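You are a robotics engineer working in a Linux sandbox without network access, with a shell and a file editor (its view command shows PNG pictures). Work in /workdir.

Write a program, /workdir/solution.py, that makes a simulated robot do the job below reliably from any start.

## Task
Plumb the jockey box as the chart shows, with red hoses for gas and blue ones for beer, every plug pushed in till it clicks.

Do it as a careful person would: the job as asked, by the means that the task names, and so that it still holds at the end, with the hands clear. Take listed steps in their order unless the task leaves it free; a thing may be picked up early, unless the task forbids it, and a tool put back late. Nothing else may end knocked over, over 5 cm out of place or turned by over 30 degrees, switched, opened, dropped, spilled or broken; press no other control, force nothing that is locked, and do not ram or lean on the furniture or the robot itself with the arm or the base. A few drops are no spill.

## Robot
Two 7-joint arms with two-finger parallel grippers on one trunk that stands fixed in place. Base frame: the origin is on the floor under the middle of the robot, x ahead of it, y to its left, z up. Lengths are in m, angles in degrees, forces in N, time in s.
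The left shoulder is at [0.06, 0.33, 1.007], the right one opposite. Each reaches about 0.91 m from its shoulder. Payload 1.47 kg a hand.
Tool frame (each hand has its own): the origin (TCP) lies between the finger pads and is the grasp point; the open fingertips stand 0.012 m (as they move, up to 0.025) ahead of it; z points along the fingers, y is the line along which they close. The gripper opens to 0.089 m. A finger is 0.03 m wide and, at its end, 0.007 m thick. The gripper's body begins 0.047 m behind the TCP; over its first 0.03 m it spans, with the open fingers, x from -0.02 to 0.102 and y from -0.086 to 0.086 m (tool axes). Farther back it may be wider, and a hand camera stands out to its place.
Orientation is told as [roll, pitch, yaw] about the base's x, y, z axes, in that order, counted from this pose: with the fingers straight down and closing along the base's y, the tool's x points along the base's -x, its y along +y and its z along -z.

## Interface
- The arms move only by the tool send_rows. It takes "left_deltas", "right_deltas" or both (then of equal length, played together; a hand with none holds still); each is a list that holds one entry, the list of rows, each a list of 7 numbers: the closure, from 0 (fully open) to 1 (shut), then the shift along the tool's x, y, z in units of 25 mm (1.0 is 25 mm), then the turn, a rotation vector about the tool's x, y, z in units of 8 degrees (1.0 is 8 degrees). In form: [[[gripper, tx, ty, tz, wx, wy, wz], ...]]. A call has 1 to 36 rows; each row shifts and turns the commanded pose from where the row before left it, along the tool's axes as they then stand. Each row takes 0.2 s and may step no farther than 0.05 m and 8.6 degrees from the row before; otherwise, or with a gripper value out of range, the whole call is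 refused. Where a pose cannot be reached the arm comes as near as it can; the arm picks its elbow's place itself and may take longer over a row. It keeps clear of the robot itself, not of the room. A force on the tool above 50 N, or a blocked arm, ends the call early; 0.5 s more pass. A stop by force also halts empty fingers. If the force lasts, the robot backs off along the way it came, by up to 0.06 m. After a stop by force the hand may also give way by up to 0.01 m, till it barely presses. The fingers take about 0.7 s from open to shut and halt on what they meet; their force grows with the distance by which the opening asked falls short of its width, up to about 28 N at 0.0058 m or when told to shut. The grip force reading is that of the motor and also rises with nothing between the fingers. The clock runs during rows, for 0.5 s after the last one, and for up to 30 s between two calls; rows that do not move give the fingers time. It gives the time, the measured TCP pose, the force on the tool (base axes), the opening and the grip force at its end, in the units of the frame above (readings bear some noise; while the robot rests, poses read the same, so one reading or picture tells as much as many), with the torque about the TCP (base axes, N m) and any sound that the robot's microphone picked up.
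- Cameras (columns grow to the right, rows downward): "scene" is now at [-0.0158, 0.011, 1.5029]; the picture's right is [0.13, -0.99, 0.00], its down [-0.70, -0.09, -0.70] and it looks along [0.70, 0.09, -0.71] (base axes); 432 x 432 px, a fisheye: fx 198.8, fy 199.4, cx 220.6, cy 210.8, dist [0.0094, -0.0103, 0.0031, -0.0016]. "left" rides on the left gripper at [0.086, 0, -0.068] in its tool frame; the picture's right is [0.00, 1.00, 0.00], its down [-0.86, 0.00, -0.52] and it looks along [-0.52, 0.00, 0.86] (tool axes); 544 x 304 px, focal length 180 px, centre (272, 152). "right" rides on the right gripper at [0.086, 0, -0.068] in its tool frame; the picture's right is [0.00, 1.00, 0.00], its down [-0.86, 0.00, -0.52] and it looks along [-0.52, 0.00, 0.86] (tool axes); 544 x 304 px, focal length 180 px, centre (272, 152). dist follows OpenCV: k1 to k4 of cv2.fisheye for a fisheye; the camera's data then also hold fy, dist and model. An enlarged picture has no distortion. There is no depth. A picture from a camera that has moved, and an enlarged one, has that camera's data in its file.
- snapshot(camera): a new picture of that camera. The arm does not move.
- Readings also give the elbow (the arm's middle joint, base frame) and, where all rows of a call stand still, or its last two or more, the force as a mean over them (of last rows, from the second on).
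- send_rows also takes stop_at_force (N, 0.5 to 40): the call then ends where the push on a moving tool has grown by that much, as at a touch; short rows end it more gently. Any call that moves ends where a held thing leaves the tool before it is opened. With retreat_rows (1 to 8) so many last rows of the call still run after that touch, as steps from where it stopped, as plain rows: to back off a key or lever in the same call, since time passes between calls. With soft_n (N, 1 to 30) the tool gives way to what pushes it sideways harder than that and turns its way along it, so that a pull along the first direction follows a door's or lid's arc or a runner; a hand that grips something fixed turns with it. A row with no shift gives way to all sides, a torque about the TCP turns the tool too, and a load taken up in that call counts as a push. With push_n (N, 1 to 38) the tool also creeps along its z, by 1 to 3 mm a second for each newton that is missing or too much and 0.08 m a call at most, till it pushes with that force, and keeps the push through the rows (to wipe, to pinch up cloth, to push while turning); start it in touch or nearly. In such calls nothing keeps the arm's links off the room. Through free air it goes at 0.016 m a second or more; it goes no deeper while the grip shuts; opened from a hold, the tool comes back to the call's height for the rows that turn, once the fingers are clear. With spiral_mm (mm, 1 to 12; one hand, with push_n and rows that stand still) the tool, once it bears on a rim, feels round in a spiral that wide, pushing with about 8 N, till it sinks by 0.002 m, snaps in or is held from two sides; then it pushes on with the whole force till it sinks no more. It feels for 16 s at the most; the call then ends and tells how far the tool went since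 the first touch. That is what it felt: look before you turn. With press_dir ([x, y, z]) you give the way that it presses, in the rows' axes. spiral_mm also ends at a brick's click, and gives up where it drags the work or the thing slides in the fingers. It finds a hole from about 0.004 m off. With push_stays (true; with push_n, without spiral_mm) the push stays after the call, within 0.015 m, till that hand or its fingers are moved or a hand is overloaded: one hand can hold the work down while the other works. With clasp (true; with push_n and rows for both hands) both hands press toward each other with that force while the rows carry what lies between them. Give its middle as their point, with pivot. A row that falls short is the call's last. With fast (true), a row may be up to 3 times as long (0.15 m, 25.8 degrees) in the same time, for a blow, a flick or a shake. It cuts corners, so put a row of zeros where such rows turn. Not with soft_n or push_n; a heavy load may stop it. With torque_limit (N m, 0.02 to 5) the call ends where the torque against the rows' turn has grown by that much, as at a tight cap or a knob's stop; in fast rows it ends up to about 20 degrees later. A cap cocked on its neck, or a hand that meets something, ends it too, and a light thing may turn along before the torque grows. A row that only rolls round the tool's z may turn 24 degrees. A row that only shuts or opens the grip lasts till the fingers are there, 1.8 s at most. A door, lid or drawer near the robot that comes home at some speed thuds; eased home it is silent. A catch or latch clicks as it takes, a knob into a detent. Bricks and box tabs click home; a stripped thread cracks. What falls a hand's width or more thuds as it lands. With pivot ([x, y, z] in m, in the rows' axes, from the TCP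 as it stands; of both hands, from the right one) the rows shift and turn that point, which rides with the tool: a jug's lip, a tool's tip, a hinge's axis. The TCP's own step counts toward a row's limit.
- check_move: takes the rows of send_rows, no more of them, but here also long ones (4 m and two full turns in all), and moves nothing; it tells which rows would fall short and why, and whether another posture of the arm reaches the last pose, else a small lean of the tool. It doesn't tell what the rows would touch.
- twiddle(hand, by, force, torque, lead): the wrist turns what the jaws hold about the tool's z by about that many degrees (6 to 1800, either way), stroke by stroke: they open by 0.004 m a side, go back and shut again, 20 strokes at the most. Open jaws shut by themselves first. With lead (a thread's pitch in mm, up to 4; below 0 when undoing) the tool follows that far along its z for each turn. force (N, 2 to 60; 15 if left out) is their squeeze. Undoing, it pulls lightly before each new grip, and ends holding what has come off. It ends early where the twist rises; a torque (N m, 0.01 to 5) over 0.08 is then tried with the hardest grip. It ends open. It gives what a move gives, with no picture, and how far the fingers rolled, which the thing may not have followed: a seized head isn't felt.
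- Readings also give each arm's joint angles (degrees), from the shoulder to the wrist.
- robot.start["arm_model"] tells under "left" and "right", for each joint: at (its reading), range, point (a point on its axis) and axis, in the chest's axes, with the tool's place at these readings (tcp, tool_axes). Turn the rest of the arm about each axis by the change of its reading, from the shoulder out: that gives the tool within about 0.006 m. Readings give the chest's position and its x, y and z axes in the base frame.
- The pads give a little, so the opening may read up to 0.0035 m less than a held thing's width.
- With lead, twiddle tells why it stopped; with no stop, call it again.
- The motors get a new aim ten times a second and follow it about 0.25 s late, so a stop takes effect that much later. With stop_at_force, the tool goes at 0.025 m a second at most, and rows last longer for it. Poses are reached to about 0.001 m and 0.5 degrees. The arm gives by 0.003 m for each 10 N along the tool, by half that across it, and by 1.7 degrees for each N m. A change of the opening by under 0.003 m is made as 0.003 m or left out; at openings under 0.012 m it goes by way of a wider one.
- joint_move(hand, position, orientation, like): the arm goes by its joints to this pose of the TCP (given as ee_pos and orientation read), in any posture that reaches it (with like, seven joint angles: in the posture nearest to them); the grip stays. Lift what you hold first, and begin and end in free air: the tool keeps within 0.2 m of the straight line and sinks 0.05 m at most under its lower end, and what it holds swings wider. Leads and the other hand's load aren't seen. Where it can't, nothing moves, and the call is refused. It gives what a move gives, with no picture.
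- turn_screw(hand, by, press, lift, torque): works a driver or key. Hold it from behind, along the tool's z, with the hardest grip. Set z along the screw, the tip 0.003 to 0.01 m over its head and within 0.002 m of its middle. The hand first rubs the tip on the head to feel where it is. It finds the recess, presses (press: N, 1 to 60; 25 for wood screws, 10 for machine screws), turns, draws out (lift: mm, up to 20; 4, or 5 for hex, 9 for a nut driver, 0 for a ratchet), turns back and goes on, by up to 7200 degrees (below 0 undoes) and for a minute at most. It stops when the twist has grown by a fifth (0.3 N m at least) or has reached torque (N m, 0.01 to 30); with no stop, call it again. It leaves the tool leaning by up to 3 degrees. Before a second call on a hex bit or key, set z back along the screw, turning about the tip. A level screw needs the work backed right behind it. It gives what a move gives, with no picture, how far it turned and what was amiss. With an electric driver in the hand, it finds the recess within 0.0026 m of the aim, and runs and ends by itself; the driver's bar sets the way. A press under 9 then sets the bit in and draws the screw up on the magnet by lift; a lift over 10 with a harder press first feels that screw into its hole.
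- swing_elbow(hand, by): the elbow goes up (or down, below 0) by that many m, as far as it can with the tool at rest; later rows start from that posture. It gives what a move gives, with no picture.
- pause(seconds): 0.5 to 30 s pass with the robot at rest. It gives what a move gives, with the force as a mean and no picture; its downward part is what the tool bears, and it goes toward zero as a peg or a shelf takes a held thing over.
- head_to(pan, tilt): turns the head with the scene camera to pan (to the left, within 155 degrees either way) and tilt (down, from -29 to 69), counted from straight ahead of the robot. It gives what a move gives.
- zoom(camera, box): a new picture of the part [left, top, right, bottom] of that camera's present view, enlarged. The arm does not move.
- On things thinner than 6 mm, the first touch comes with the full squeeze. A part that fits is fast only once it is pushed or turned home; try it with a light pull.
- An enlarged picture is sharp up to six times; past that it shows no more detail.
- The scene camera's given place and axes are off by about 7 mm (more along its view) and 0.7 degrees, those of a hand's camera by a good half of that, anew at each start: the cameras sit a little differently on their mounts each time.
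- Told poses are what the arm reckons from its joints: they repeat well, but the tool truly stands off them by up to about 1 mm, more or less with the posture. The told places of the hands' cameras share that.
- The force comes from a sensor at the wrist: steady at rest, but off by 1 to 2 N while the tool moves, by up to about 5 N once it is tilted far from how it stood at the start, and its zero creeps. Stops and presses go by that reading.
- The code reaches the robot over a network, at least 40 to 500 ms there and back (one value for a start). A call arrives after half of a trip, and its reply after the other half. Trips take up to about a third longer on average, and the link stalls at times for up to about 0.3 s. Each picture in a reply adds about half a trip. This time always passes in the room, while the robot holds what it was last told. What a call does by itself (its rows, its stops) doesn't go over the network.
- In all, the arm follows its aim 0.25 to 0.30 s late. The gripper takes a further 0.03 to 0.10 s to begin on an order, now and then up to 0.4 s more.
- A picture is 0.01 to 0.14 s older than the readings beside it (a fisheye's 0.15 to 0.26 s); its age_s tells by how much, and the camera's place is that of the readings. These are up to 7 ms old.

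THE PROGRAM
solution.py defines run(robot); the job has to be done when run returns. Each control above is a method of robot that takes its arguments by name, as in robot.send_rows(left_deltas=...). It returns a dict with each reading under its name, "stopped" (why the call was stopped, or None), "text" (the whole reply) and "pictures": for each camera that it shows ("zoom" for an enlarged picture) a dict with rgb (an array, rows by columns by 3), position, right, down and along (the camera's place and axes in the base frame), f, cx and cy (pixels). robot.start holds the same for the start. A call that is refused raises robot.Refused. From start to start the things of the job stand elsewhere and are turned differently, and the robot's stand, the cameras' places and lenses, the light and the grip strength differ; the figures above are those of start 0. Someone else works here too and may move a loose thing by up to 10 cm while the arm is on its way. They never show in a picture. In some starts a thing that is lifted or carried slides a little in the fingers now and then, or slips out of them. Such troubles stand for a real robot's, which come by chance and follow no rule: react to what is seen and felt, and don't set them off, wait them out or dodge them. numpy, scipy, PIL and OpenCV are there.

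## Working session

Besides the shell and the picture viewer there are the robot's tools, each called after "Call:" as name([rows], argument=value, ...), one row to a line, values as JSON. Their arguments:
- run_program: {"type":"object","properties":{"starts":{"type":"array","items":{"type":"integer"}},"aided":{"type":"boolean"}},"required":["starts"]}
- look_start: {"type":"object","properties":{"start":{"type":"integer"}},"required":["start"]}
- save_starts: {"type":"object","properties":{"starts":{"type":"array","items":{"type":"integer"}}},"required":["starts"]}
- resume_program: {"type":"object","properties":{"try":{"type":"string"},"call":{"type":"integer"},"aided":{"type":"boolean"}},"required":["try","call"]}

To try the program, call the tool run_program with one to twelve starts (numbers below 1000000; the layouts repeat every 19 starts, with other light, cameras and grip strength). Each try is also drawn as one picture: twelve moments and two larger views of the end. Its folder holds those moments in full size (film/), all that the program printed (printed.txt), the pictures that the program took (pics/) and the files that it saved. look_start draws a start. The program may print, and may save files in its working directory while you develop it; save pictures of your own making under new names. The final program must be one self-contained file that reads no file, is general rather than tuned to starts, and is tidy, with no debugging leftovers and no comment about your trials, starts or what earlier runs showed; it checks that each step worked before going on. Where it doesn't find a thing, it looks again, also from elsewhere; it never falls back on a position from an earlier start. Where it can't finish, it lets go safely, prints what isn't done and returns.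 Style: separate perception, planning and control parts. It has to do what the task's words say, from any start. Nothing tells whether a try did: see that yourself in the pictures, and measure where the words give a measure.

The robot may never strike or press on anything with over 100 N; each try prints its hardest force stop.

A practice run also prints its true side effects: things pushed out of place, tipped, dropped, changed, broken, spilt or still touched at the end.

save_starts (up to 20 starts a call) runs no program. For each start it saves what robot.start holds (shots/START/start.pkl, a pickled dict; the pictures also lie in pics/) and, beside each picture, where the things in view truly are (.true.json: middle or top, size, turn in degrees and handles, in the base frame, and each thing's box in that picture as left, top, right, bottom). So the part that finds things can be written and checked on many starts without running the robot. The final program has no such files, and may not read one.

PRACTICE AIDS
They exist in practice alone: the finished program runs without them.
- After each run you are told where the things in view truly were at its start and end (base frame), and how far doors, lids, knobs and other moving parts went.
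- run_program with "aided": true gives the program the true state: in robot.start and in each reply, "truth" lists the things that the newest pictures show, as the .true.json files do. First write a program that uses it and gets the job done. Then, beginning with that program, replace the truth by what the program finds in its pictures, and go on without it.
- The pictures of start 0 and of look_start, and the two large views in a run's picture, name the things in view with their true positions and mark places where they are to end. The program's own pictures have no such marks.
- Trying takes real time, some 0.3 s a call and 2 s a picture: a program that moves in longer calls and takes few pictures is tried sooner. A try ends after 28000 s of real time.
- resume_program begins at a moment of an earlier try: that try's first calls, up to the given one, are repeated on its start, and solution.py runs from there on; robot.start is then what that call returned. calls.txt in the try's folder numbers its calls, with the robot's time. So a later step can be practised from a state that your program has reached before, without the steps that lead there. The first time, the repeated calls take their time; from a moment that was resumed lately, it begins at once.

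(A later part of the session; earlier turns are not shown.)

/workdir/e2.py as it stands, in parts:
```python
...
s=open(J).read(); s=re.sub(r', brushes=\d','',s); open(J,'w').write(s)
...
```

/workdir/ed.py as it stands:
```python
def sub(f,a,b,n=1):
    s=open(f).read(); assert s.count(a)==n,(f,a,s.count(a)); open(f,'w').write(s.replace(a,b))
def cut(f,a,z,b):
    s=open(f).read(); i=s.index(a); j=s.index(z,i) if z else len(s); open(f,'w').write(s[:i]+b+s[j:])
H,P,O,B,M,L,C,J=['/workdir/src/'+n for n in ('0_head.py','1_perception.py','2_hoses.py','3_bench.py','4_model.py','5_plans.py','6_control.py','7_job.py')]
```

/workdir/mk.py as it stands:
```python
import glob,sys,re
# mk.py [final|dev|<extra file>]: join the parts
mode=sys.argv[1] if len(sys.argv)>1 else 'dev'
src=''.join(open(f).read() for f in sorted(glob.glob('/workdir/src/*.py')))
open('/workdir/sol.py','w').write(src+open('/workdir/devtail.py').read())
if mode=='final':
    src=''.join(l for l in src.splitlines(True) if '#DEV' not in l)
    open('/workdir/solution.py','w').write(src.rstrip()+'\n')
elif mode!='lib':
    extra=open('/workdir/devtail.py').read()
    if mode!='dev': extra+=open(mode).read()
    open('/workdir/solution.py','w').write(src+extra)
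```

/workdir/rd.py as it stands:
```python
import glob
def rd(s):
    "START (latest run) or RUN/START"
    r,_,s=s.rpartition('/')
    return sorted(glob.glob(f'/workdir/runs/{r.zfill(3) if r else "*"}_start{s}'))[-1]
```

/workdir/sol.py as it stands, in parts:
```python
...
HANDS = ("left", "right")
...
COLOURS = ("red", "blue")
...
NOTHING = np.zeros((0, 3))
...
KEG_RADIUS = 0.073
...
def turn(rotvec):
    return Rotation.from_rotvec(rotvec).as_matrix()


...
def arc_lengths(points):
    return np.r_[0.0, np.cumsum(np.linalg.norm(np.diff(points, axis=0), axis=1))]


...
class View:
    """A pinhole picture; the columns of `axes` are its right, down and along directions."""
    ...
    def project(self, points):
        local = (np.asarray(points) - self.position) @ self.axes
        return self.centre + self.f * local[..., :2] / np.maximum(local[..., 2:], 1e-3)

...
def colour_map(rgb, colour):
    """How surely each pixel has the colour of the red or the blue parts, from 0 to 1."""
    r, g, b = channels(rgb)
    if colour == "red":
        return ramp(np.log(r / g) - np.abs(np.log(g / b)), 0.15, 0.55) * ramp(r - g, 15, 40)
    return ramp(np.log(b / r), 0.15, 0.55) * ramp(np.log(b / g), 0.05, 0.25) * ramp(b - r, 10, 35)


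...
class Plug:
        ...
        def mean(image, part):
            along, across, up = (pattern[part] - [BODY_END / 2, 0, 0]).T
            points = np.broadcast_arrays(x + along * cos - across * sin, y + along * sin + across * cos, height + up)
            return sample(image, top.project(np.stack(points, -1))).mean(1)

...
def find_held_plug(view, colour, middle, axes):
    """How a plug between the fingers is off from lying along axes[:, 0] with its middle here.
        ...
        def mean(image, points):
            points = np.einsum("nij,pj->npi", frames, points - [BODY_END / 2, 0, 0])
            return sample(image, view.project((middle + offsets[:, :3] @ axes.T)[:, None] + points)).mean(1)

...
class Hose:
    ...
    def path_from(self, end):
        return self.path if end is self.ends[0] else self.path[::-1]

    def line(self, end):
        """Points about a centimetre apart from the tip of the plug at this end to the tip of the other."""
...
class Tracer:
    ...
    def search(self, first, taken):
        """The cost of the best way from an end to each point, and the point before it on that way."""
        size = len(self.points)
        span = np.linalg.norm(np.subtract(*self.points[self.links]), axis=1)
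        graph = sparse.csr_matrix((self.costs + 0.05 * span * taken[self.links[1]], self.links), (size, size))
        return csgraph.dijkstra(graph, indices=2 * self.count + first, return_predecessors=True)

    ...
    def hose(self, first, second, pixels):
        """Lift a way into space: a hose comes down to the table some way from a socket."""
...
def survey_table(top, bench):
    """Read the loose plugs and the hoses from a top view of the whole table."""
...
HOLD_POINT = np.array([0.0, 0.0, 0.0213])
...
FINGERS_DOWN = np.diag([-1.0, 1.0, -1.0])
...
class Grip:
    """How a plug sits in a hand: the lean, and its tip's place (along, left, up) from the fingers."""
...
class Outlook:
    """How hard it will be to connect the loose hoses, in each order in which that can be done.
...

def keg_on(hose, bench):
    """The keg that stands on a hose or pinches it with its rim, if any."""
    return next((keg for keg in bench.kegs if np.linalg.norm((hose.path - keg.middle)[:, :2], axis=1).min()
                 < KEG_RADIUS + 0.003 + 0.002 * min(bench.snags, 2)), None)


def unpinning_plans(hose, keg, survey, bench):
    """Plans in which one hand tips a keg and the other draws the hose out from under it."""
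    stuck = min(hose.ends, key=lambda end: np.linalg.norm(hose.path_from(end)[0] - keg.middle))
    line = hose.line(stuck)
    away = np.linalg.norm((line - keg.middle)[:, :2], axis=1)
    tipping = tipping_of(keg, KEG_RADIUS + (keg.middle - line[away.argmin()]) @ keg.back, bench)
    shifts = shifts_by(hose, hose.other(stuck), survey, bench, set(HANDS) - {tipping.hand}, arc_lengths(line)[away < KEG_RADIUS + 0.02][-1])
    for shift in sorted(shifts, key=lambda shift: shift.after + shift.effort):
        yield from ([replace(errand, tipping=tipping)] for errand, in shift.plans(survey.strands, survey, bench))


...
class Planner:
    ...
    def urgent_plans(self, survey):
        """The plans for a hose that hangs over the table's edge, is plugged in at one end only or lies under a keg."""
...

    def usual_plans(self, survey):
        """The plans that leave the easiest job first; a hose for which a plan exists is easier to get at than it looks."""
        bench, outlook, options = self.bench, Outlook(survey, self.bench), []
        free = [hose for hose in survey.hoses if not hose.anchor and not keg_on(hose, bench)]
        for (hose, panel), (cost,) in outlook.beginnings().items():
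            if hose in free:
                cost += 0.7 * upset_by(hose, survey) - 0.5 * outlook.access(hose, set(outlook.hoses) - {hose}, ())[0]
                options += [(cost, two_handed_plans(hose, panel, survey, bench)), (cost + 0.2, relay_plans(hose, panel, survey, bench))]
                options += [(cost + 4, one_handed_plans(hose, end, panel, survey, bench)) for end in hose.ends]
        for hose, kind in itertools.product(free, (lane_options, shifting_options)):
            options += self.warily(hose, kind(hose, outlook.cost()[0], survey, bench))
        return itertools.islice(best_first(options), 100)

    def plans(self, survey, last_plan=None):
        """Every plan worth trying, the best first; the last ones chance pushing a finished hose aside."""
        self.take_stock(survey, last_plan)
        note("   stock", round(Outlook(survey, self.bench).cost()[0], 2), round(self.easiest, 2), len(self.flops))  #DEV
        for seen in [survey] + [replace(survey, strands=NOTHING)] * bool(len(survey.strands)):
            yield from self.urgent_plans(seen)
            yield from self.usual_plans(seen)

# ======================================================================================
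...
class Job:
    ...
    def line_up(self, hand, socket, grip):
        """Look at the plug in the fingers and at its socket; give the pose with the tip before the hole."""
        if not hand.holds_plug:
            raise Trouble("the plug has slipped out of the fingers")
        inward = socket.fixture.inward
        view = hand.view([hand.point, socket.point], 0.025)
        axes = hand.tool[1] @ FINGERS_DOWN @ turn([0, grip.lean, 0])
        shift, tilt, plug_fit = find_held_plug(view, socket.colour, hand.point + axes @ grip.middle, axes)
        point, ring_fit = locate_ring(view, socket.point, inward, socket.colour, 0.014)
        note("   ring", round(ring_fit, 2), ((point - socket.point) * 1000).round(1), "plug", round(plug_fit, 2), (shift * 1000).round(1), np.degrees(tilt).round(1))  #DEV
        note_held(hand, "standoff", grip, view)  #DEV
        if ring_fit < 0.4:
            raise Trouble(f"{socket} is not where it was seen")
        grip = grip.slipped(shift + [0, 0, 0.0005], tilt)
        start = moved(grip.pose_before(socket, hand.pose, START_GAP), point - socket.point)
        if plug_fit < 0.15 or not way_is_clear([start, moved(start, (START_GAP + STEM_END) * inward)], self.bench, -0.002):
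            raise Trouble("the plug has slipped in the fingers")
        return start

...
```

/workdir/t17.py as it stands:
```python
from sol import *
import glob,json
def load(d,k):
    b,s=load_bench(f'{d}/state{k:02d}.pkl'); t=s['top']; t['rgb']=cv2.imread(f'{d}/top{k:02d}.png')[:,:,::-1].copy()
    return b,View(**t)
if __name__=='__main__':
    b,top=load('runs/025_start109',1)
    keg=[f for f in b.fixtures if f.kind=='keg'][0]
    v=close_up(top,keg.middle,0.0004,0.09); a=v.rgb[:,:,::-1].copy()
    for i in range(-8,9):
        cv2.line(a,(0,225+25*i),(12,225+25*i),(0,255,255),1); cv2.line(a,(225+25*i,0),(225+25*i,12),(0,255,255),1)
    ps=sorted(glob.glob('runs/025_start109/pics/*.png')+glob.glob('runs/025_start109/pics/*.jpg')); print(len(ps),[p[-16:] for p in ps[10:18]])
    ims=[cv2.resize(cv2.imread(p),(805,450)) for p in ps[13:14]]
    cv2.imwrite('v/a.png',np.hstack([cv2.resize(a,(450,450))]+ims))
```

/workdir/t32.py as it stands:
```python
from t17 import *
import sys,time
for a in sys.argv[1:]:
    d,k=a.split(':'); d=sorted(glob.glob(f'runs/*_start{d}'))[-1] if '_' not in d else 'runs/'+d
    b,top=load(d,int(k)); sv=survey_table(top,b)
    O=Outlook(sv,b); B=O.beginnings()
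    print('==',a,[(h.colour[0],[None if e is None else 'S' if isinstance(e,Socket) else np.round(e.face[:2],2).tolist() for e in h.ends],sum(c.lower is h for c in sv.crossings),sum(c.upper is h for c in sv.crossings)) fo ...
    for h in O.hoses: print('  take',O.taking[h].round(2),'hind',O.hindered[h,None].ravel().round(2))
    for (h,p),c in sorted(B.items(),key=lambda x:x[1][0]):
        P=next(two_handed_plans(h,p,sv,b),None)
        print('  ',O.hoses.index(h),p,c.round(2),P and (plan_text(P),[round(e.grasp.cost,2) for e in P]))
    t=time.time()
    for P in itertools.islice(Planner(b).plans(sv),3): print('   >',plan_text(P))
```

```bash
cd /workdir; python sm.py 204 | cut -c1-200 | head -14; grep -n "follow\|SURVEY" runs/037_start204/log.txt | head -24 | cut -c1-260; cat > t37.py <<'EOF'
from t17 import *
import sys
for d in sys.argv[1:]:
    d,ks=d.split(':'); d=sorted(glob.glob(f'runs/*_start{d}'))[-1]
    for k in ks.split(','):
        b,top=load(d,int(k)); sv=survey_table(top,b); out=[]
        for h in sv.hoses:
            for keg in b.kegs:
                a=np.linalg.norm((h.path-keg.middle)[:,:2],axis=1).min(); c=np.linalg.norm((h.line(h.ends[0])-keg.middle)[:,:2],axis=1).min()
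                if c<0.105: out.append((h.colour,round(a,3),round(c,3),[e and round(getattr(e,'score',0),2) for e in h.ends]))
        print(d[-3:],k,out)
EOF
python t37.py 204:1,2,3,4,5,6,7 193:1,2,3 192:4,5 196:1,2,3 191:1,2
```

```text
== 037_start204
 S1@67 L b(.49,.23,97,r-24 TIP HI) o23>(.30,.63,104) !left hand was stopped on its way! s03
 S2@117 NONE L b(.35,.36,105,r-17 HI) o27>(.30,.61,103) !left hand was stopped on its way! s05
 S3@156 NONE L b(.35,.36,267,r17 flip HI) o27>(.37,.63,278) !left hand was stopped on its way! s07
 S4@198 R b(.35,-.43,-87 HI)>(.31,-.53,-91)
 S5@230 NONE L r hose.06(.48,.34,76,r-11) o18>(.34,.55,101)
 S6@262 NONE R r(.44,-.06,-80)>(.34,-.07,-97)
 S7@295 NONE L b(.34,.37,83,r-17 HI) o27>(.30,.51,104) !left hand was stopped on its way! s15
 S8@334 L b(.33,.37,256,r17 flip HI) o27>(.30,.49,284) !left hand was stopped on its way! s17
 S9@375 R b(.43,-.17,-111)>box-stout & L b(.33,.37,66) o27>keg-stout@120 P6+ h0.31 [ 0.5 1.8 -1.1] -8.2 P8+
 S10@453 L r(.32,.60,106)>reg-cider & R r(.34,-.07,-100)>keg-cider@-120 P5+ P6-6.1 m11.1 P6+
 S11@543 R r(.37,-.28,-90)>reg-stout & L r(.37,.40,92)>keg-stout@120 !hose could not be lifted! s24
 S12@594 R r(.37,-.28,-89)>reg-stout & L r(.34,.40,93)>keg-stout@120 P7+ P5+
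 S13@669 L b(.30,.15,94)>box-cider & R b(.30,-.53,-91)>keg-cider@-120 P7+ P6-6.6 m11.6 P5+
21:SURVEY 1 call 67 {} ['r P(0.37,0.42,91,0.99)-P(0.37,-0.30,-89,0.99) 0.648 u0', 'r P(0.45,-0.29,-93,0.99)-P(0.48,0.42,88,0.99) 0.647 u0', 'b P(0.31,0.26,94,0.99)-P(0.35,-0.45,-87,0.99) 0.648 u0', 'b P(0.49,0.25,97,0.99)-P(0.56,-0.46,-84,0.98) 0.644 u0']
61:   follow keg [[4.2, 5.6], [7.5, 4.2]]
62:SURVEY 2 call 117 {} ['r P(0.37,-0.30,-89,0.99)-P(0.37,0.42,93,0.99) 0.648 u1', 'r P(0.45,-0.29,-93,0.99)-P(0.48,0.42,88,0.99) 0.647 u1', 'b P(0.31,0.26,94,1.00)-P(0.35,-0.45,-87,0.99) 0.648 u0', 'b P(0.35,0.38,105,0.99)-none 0.613 u0']
94:   follow keg [[7.2, 17.9], [-16.6, 24.8]]
95:SURVEY 3 call 156 {} ['r P(0.37,-0.30,-89,1.00)-P(0.37,0.41,90,0.99) 0.648 u1', 'r P(0.45,-0.29,-93,1.00)-P(0.48,0.42,88,0.99) 0.647 u1', 'b P(0.31,0.26,94,0.99)-P(0.35,-0.45,-87,0.99) 0.648 u0', 'b P(0.35,0.38,87,1.00)-none 0.624 u0']
130:SURVEY 4 call 198 {} ['r P(0.37,0.41,90,1.00)-P(0.37,-0.30,-89,1.00) 0.648 u0', 'r P(0.45,-0.29,-93,1.00)-P(0.48,0.42,88,0.99) 0.647 u0', 'b P(0.34,0.38,85,0.99)-P(0.32,0.22,98,0.82) 0.000 u1', 'b P(0.35,-0.45,-87,0.99)-P(0.31,0.26,93,0.99) 0.648 u0']
153:SURVEY 5 call 230 {} ['r P(0.45,-0.29,-93,0.99)-P(0.48,0.42,88,0.99) 0.647 u1', 'r P(0.37,-0.30,-90,1.00)-P(0.37,0.41,90,0.99) 0.648 u1', 'b P(0.34,0.38,85,0.99)-none 0.641 u0', 'b P(0.30,0.17,94,0.99)-P(0.30,-0.54,-91,0.99) 0.648 u0']
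176:SURVEY 6 call 262 {} ['r P(0.44,-0.07,-80,1.00)-P(0.32,0.62,106,0.99) 0.647 u1', 'r P(0.37,-0.30,-90,1.00)-P(0.37,0.41,91,0.96) 0.648 u2', 'b P(0.30,0.17,94,0.99)-P(0.30,-0.54,-91,0.99) 0.648 u0', 'b P(0.34,0.38,84,0.99)-none 0.645 u0']
200:SURVEY 7 call 295 {} ['r P(0.32,0.62,106,0.99)-P(0.33,-0.08,-99,0.99) 0.647 u1', 'r P(0.37,-0.30,-90,0.99)-P(0.37,0.41,89,0.95) 0.647 u2', 'b P(0.34,0.38,83,1.00)-none 0.640 u0', 'b P(0.30,-0.54,-91,0.99)-P(0.30,0.17,94,0.95) 0.648 u0']
232:   follow keg [[-2.1, 0.1], [-2.3, 0.2]]
233:SURVEY 8 call 334 {} ['r P(0.33,-0.09,-100,0.99)-P(0.32,0.62,106,0.99) 0.648 u1', 'r P(0.37,-0.30,-90,1.00)-P(0.37,0.41,91,0.95) 0.647 u2', 'b P(0.34,0.39,76,0.99)-P(0.49,-0.26,-93,0.78) 0.639 u0', 'b P(0.30,-0.54,-91,0.99)-P(0.30,0.17,95,0.96) 0.648 u0']
267:   follow keg [[-28.6, 1.5], [-32.3, 3.7]]
268:SURVEY 9 call 375 {} ['r P(0.33,-0.09,-100,0.99)-P(0.32,0.62,106,0.99) 0.648 u1', 'r P(0.37,-0.30,-90,1.00)-P(0.37,0.41,91,0.95) 0.647 u2', 'b P(0.33,0.39,66,0.99)-P(0.42,-0.19,-111,0.99) 0.642 u0', 'b P(0.30,-0.54,-91,0.99)-P(0.30,0.17,100,0.91) 0.650 u1'
358:SURVEY 10 call 453 {} ['r P(0.33,-0.09,-100,0.99)-P(0.32,0.62,106,0.99) 0.648 u0', 'r P(0.37,-0.30,-90,1.00)-P(0.37,0.41,91,0.95) 0.647 u1', 'b P(0.30,0.17,94,0.99)-P(0.30,-0.54,-91,0.99) 0.648 u0']
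467:SURVEY 11 call 543 {} ['r P(0.37,-0.30,-90,1.00)-P(0.37,0.41,92,0.99) 0.648 u0', 'b P(0.30,0.17,94,0.99)-P(0.30,-0.54,-91,0.99) 0.648 u0']
509:SURVEY 12 call 594 {} ['r P(0.37,-0.30,-89,1.00)-P(0.34,0.42,93,0.99) 0.648 u0', 'b P(0.30,0.17,94,0.99)-P(0.30,-0.54,-91,0.99) 0.648 u0']
594:SURVEY 13 call 669 {} ['b P(0.30,0.17,94,0.99)-P(0.30,-0.54,-91,0.99) 0.648 u0']
706:SURVEY 14 call 761 {} []
204 1 [('blue', np.float64(0.027), np.float64(0.027), [0.99, 0.98])]
204 2 [('blue', np.float64(0.082), np.float64(0.077), [0.99, None])]
204 3 [('blue', np.float64(0.084), np.float64(0.081), [1.0, None])]
204 4 []
204 5 [('blue', np.float64(0.085), np.float64(0.084), [0.99, None])]
204 6 [('blue', np.float64(0.085), np.float64(0.084), [0.99, None])]
204 7 [('blue', np.float64(0.086), np.float64(0.085), [1.0, None])]
193 1 [('red', np.float64(0.079), np.float64(0.079), [1.0, 0.99]), ('red', np.float64(0.111), np.float64(0.098), [0.99, 0.95])]
193 2 [('red', np.float64(0.128), np.float64(0.097), [1.0, 0.93])]
193 3 []
192 4 [('blue', np.float64(0.13), np.float64(0.095), [0.99, 0.98])]
192 5 [('blue', np.float64(0.109), np.float64(0.077), [0.99, 0.98])]
196 1 [('red', np.float64(0.117), np.float64(0.098), [0.99, 0.99]), ('blue', np.float64(0.072), np.float64(0.072), [0.98, 0.97])]
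196 2 [('red', np.float64(0.119), np.float64(0.1), [0.99, 0.99])]
196 3 []
191 1 [('red', np.float64(0.067), np.float64(0.067), [0.99, 0.97])]
191 2 [('red', np.float64(0.102), np.float64(0.103), [0.99, 0.98])]
```

```bash
cd /workdir; cat > /tmp/e.py <<'EOF'
import sys; sys.path.insert(0,'/workdir')
from ed import *
cut(L,"def keg_on(hose","def unpinning_plans",'''def keg_on(hose, bench):
    """The keg that stands on a hose, pinches it with its rim or hides one of its plugs, if any."""
    unclear = [hose.path_from(end)[0] for end in hose.ends if end is None or (isinstance(end, Plug) and end.score < 0.85)]
    return next((keg for keg in bench.kegs for points, room in ((hose.path, 0.003 + 0.002 * min(bench.snags, 2)), (unclear, 0.025))
                 if any(np.linalg.norm((point - keg.middle)[:2]) < KEG_RADIUS + room for point in points)), None)


''')
sub(L,"set(HANDS) - {tipping.hand}, arc_lengths(line)[away < KEG_RADIUS + 0.02][-1])","set(HANDS) - {tipping.hand}, arc_lengths(line)[away < max(KEG_RADIUS, away.min()) + 0.02][-1])")
sub(L,'''    def usual_plans(self, survey):
        """The plans that leave the easiest job first; a hose for which a plan exists is easier to get at than it looks."""
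        bench, outlook, options = self.bench, Outlook(survey, self.bench), []
        free = [hose for hose in survey.hoses if not hose.anchor and not keg_on(hose, bench)]
''','''    def usual_plans(self, survey, free):
        """The plans for these hoses that leave the easiest job first; one for which a plan exists is easier to get at than it looks."""
        bench, outlook, options = self.bench, Outlook(survey, self.bench), []
''')
sub(L,'''the last ones chance pushing a finished hose aside."""''','''the last ones chance pushing a finished hose aside or a pull against a keg."""''')
sub(L,'''        for seen in [survey] + [replace(survey, strands=NOTHING)] * bool(len(survey.strands)):
            yield from self.urgent_plans(seen)
            yield from self.usual_plans(seen)
''','''        loose = [hose for hose in survey.hoses if not hose.anchor]
        for seen in [survey] + [replace(survey, strands=NOTHING)] * bool(len(survey.strands)):
            yield from self.urgent_plans(seen)
            yield from self.usual_plans(seen, [hose for hose in loose if not keg_on(hose, self.bench)])
        yield from self.usual_plans(survey, [hose for hose in loose if keg_on(hose, self.bench)])
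''')
EOF
python /tmp/e.py; python mk.py lib;  python t32.py 037_start204:2 037_start204:8 037_start196:1 | grep -v "^   [0-9]\|take"; grep -n "def find_held_plug" -B3 -A75 src/1_perception.py
```

```text
== 037_start204:2 [('r', [[0.37, -0.3], [0.37, 0.42]], 1, 0), ('r', [[0.45, -0.29], [0.48, 0.42]], 1, 0), ('b', [[0.31, 0.26], [0.35, -0.45]], 0, 0), ('b', [[0.35, 0.38], None], 0, 2)]
   > L b(0.35,0.36,105,r-17 TIP HI) o27 -> (0.37,0.61,99)
   > L b(0.35,0.36,105,r-24 TIP HI) o27 -> (0.37,0.61,99)
   > L b(0.35,0.36,285,r17 flip TIP HI) o27 -> (0.37,0.61,279)
== 037_start204:8 [('r', [[0.33, -0.09], [0.32, 0.62]], 1, 2), ('r', [[0.37, -0.3], [0.37, 0.41]], 3, 0), ('b', [[0.34, 0.39], [0.49, -0.26]], 0, 2), ('b', [[0.3, -0.54], [0.3, 0.17]], 0, 0)]
   > L b(0.33,0.37,76,r-17 TIP HI) o27 -> (0.37,0.63,98)
   > L b(0.33,0.37,76,r-24 TIP HI) o27 -> (0.37,0.63,98)
   > L b(0.33,0.37,256,r17 flip TIP HI) o27 -> (0.37,0.63,278)
== 037_start196:1 [('r', [[0.56, -0.3], [0.47, 0.4]], 1, 0), ('r', [[0.45, -0.32], [0.39, 0.38]], 0, 0), ('b', [[0.56, 0.21], [0.58, -0.5]], 0, 0), ('b', [[0.51, 0.24], [0.47, -0.47]], 0, 1)]
   > L b(0.56,0.19,92,r-24 TIP HI) o27 -> (0.52,0.55,93)
   > L b(0.56,0.19,272,r24 flip TIP HI) o27 -> (0.52,0.55,273)
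   > L b(0.56,0.19,92,r-24 TIP HI) o27 -> (0.52,0.57,93)
362-    return np.column_stack([np.full(13, along), radius * np.sin(angles), radius * np.cos(angles)])
363-
364-
365:def find_held_plug(view, colour, middle, axes):
366-    """How a plug between the fingers is off from lying along axes[:, 0] with its middle here.
367-
368-    Gives its shift along these axes, its tilt (tip down) and how well it shows.
369-    """
370-    picture = cv2.GaussianBlur(np.log(view.rgb.astype(np.float32) + 15), (0, 0), 0.8)
371-    slope = np.sqrt(sum(cv2.Sobel(picture, -1, *order, scale=0.125) ** 2 for order in ((0, 1), (1, 0))).sum(-1))
372-    edges, level = slope / (slope + 0.08), colour_map(view.rgb, colour)
373-    edges -= cv2.GaussianBlur(edges, (0, 0), 6)
374-    outline = np.vstack([plug_arc(-0.001, BODY_RADIUS, 50, True)] * 2
375-                        + [plug_arc(BODY_END + 0.0044, BODY_RADIUS, 50, True), plug_arc(BODY_END, 0.00755, 65, True),
376-                           plug_arc(BODY_END, 0.00505, 85), plug_arc(FERRULE_END, 0.00505, 95), plug_arc(FERRULE_END, 0.0035, 85)])
377-    coloured = np.vstack([plug_arc(BODY_END, 0.0065, 70), plug_arc(FERRULE_END, 0.0025, 80), plug_arc(-0.004, 0.008, 40)])
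378-    plain = np.vstack([plug_arc(BODY_END - 0.004, 0.005, 25), plug_arc(0, 0.0102, 40)])
379-    spread = np.array([0.004, 0.0015, 0.004, 0.2])
380-
381-    def score(offsets, sharp):
382-        frames = axes @ Rotation.from_euler("y", offsets[:, 3]).as_matrix()
383-
384-        def mean(image, points):
385-            points = np.einsum("nij,pj->npi", frames, points - [BODY_END / 2, 0, 0])
386-            return sample(image, view.project((middle + offsets[:, :3] @ axes.T)[:, None] + points)).mean(1)
387-
388-        return (mean(sharp, outline) + 0.1 * (mean(level, coloured) - mean(level, plain))
389-                - 0.003 * np.sum((offsets / spread) ** 2, axis=1) - 0.01 * (offsets[:, 2] / 0.005) ** 4
390-                - 0.006 * np.log1p((offsets[:, 0] / 0.001) ** 2))
391-
392-    chance = np.random.default_rng(0)
393-    offsets = chance.normal(size=(20000, 4)) * spread
394-    for blur in (2.5, 2.0, 1.5, 1.0, 0.7, 0.5, 0.5):
395-        scores = score(offsets, cv2.GaussianBlur(edges, (0, 0), blur))
396-        best = offsets[np.argsort(-scores)[:60]]
397-        offsets = np.vstack([best, best[chance.integers(60, size=2000)]
398-                             + 0.6 * (best[chance.integers(60, size=2000)] - best[chance.integers(60, size=2000)])])
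399-    return best[0, :3], best[0, 3], float(scores.max())
```

```bash
cd /workdir; grep -h "   ring" runs/03[5-7]*/log.txt | python -c "
import sys,re
import numpy as np
R=[]
for l in sys.stdin:
    t=l.split('plug')[1]; R.append([float(x) for x in re.findall(r'-?\d+\.?\d*',t)])
R=np.array(R); print(len(R)); print(np.percentile(R,[1,5,25,50,75,95,99],axis=0).round(2))
"; grep -A1 "   ring" runs/03[5-7]*/log.txt | grep -v "^--" | paste - - | python -c "
import sys,re
for l in sys.stdin:
    t=l.split('plug')[1].split('\t')[0]; v=[float(x) for x in re.findall(r'-?\d+\.?\d*',t)]
    if v[0]<0.19 or max(map(abs,v[1:4]))>2.8 or abs(v[4])>6: print(l[5:17],re.search(r'held\d+',l)[0],v)
"
```

```text
215
[[ 0.18 -0.3  -2.5  -4.07 -6.72]
 [ 0.23 -0.2  -1.6  -2.2  -3.99]
 [ 0.28  0.1  -1.   -1.5   0.1 ]
 [ 0.32  0.2  -0.2  -0.8   0.5 ]
 [ 0.34  0.5   0.4  -0.2   1.  ]
 [ 0.36  1.83  1.3   0.5   1.93]
 [ 0.37  2.8   1.8   0.7  11.69]]
035_start156 held04 [0.32, 0.2, -1.2, 0.4, 8.9]
035_start160 held03 [0.29, 0.6, -2.9, -1.8, -4.2]
035_start164 held01 [0.25, 3.0, 0.6, -1.5, 0.3]
036_start172 held05 [0.27, 1.6, 1.1, -2.9, 0.9]
036_start181 held07 [0.31, -0.1, -0.3, -1.7, -10.2]
036_start186 held06 [0.35, 0.3, 0.3, -2.1, -6.9]
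037_start191 held01 [0.32, 3.1, -1.2, -1.9, 1.5]
037_start193 held05 [0.2, -0.4, 0.8, -5.8, 13.4]
037_start197 held07 [0.16, -0.3, -1.3, -5.8, 14.6]
037_start197 held08 [0.16, 0.3, -1.3, -0.4, 0.9]
037_start201 held01 [0.22, 0.0, 0.2, -3.9, 11.7]
037_start201 held02 [0.22, -0.2, -0.2, -4.1, 11.6]
037_start203 held05 [0.18, -0.2, -0.3, -1.7, 3.1]
037_start204 held02 [0.31, 0.5, 1.8, -1.1, -8.2]
```

```bash
cd /workdir; cat > t38.py <<'EOF'
from t17 import *
import pickle,inspect,sol,re
src=inspect.getsource(find_held_plug).replace("def find_held_plug(view, colour, middle, axes)","def fh(view, colour, middle, axes, K)").replace("- 0.006 * np.log1p","- K(offsets) - 0.006 * np.log1p")
exec(src,sol.__dict__)
cases="035_start156:4 035_start160:3 036_start172:5 036_start181:7 036_start186:6 037_start193:5 037_start193:6 037_start197:7 037_start197:8 037_start201:1 037_start201:2 037_start201:3 037_start203:5 037_start204:2".split()
ims=[]
for c in cases:
    d,k=c.split(':'); s=pickle.load(open(f'runs/{d}/held{int(k):02d}.pkl','rb')); v=View(**s['view']); tcp,ax=s['tool']
    pt=tcp+ax@HOLD_POINT; g=Grip(s['lean'],s['tip']); axes=ax@FINGERS_DOWN@turn([0,g.lean,0])
    px=v.project(pt+axes@g.middle).astype(int); col=max(COLOURS,key=lambda c:colour_map(v.rgb[px[1]-20:px[1]+20,px[0]-20:px[0]+20],c).mean())
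    out=[]
    for K in (lambda o:0, lambda o:1*np.maximum(np.abs(o[:,3])-0.04,0), lambda o:0.012*np.log1p((o[:,3]/0.05)**2)):
        sh,t,f=sol.fh(v,col,pt+axes@g.middle,axes,K); out.append(f'{f:.3f} {(sh*1000).round(1)} {np.degrees(t):.1f}')
    print(c,col,' | '.join(out))
    h,w=v.rgb.shape[:2]; im=cv2.resize(v.rgb[:,:,::-1],(330,int(330*h/w)))[:330]; im=np.pad(im,((0,330-len(im)),(0,0),(0,0))); cv2.putText(im,c[-5:],(5,20),0,0.7,(0,255,255),2); ims.append(im)
while len(ims)%5: ims.append(ims[0]*0)
cv2.imwrite('v/a.png',np.vstack([np.hstack(ims[i:i+5]) for i in range(0,len(ims),5)]))
EOF
python t38.py
```

```text
035_start156:4 blue 0.320 [ 0.2 -1.2  0.4] 8.9 | 0.232 [ 2.8 -1.1 -2. ] 2.3 | 0.292 [ 0.3 -1.1  0.4] 8.9
035_start160:3 red 0.291 [ 0.6 -2.9 -1.8] -4.2 | 0.262 [-0.2 -2.9 -1.4] -3.8 | 0.278 [ 0.3 -2.9 -1.7] -4.0
036_start172:5 blue 0.269 [ 1.6  1.1 -2.9] 0.9 | 0.269 [ 1.5  1.1 -2.9] 0.9 | 0.268 [ 1.8  1.1 -3. ] 0.9
036_start181:7 red 0.313 [-0.1 -0.3 -1.7] -10.2 | 0.165 [-1.9 -0.5  0.2] -2.3 | 0.282 [-0.2 -0.3 -1.7] -10.1
036_start186:6 red 0.350 [ 0.3  0.3 -2.1] -6.9 | 0.275 [-0.3  0.3 -1.9] -6.2 | 0.327 [ 0.2  0.3 -2. ] -6.8
037_start193:5 blue 0.197 [-0.4  0.8 -5.8] 13.4 | 0.189 [ 0.4  0.9 -0.5] 0.8 | 0.188 [ 0.4  0.9 -0.5] 0.8
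037_start193:6 blue 0.216 [ 0.4  0.2 -0.6] -1.2 | 0.216 [ 0.3  0.2 -0.5] -1.2 | 0.214 [ 0.3  0.2 -0.5] -1.2
037_start197:7 blue 0.165 [-0.3 -1.3 -5.8] 14.6 | 0.147 [ 3.5 -1.3 -1.2] 0.9 | 0.147 [ 3.7 -1.3 -1.3] 0.8
037_start197:8 blue 0.158 [ 0.3 -1.3 -0.4] 0.9 | 0.158 [ 0.3 -1.3 -0.4] 0.9 | 0.157 [ 0.4 -1.3 -0.4] 0.8
037_start201:1 blue 0.220 [ 0.   0.2 -3.9] 11.7 | 0.214 [0.1 0.2 1. ] 0.6 | 0.213 [0.2 0.2 1. ] 0.6
037_start201:2 blue 0.223 [-0.2 -0.2 -4.1] 11.6 | 0.225 [-0.  -0.2  0.9] 0.5 | 0.225 [ 0.1 -0.2  0.9] 0.4
037_start201:3 blue 0.232 [0.1 0.1 0.6] 0.3 | 0.232 [0.1 0.1 0.6] 0.3 | 0.232 [0.1 0.1 0.6] 0.3
037_start203:5 blue 0.185 [-0.2 -0.3 -1.7] 3.1 | 0.180 [ 0.2 -0.3 -0.9] 0.6 | 0.180 [ 0.3 -0.3 -0.9] 0.6
037_start204:2 blue 0.308 [ 0.5  1.8 -1.1] -8.2 | 0.210 [-0.   1.7 -0.9] -7.6 | 0.281 [ 0.3  1.8 -1.1] -8.1
```

View /workdir/v/a.png

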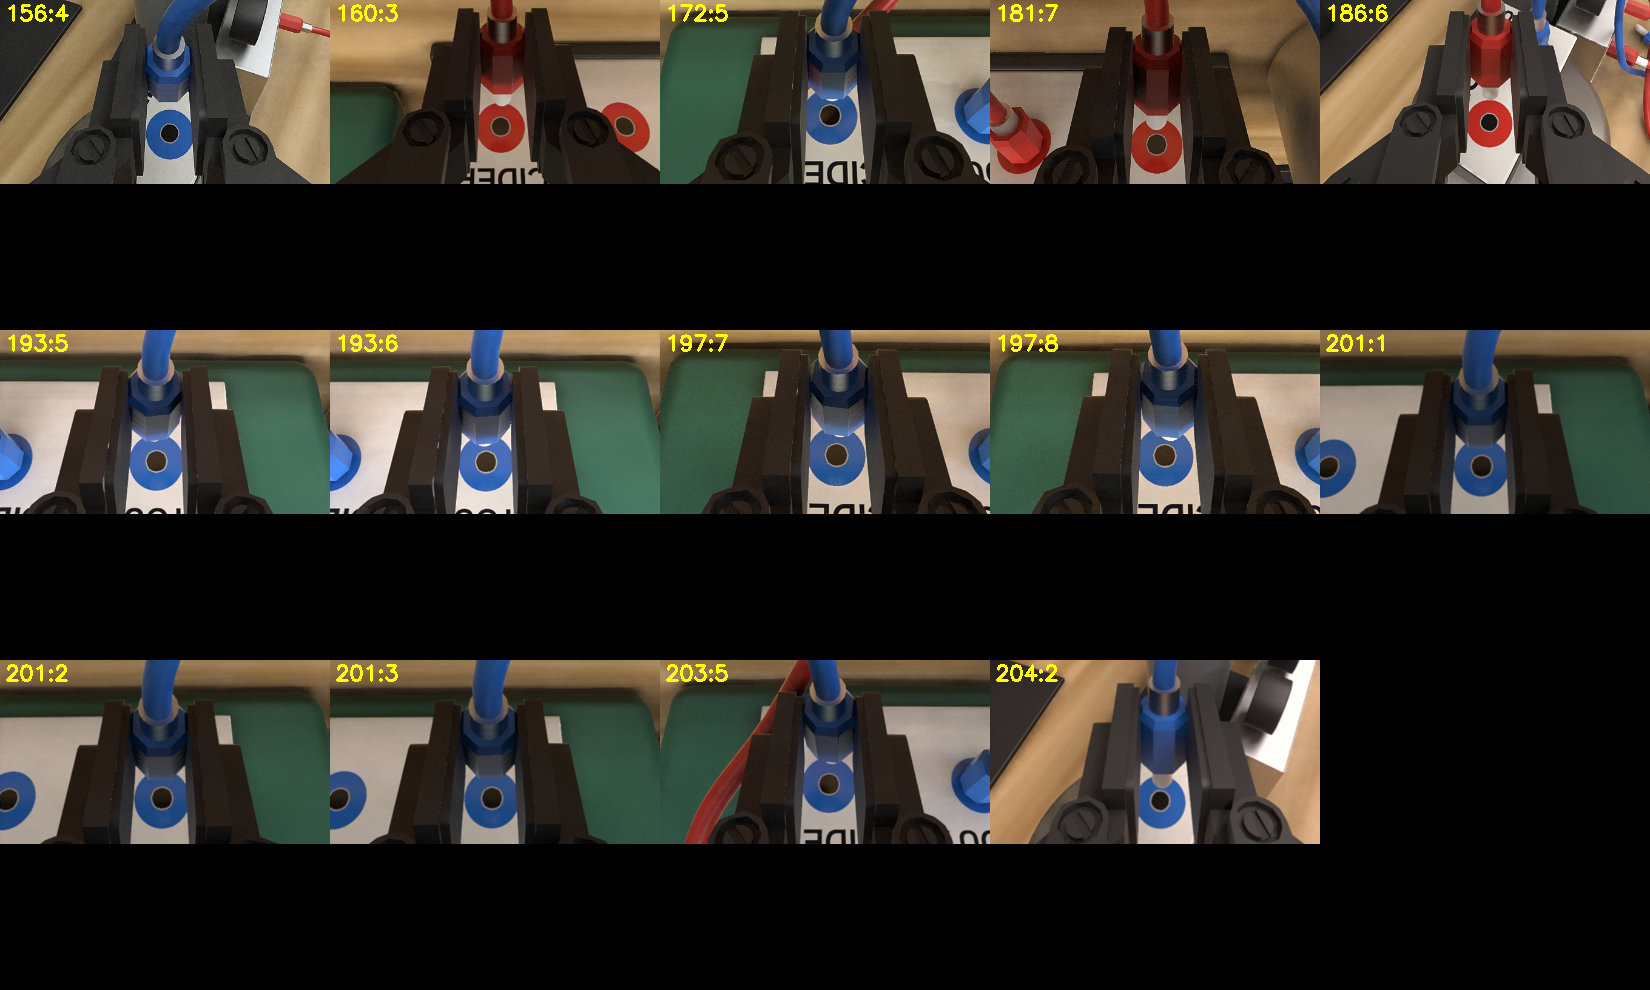

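```bash
cd /workdir; cat > /tmp/e.py <<'EOF'
import sys; sys.path.insert(0,'/workdir')
from ed import *
sub(P,"- 0.006 * np.log1p((offsets[:, 0] / 0.001) ** 2))","- 0.006 * np.log1p((offsets[:, 0] / 0.001) ** 2) - 0.012 * np.log1p((offsets[:, 3] / 0.05) ** 2))")
sub(J,"plug_fit < 0.15","plug_fit < 0.12")
EOF
python /tmp/e.py; cp -r src src_v9; python mk.py dev; python mk.py lib; python -c "print([(s,s%19) for s in (211,212,214,215,220,223,210,209,217,218,219,221)])"
```

```text
[(211, 2), (212, 3), (214, 5), (215, 6), (220, 11), (223, 14), (210, 1), (209, 0), (217, 8), (218, 9), (219, 10), (221, 12)]
```

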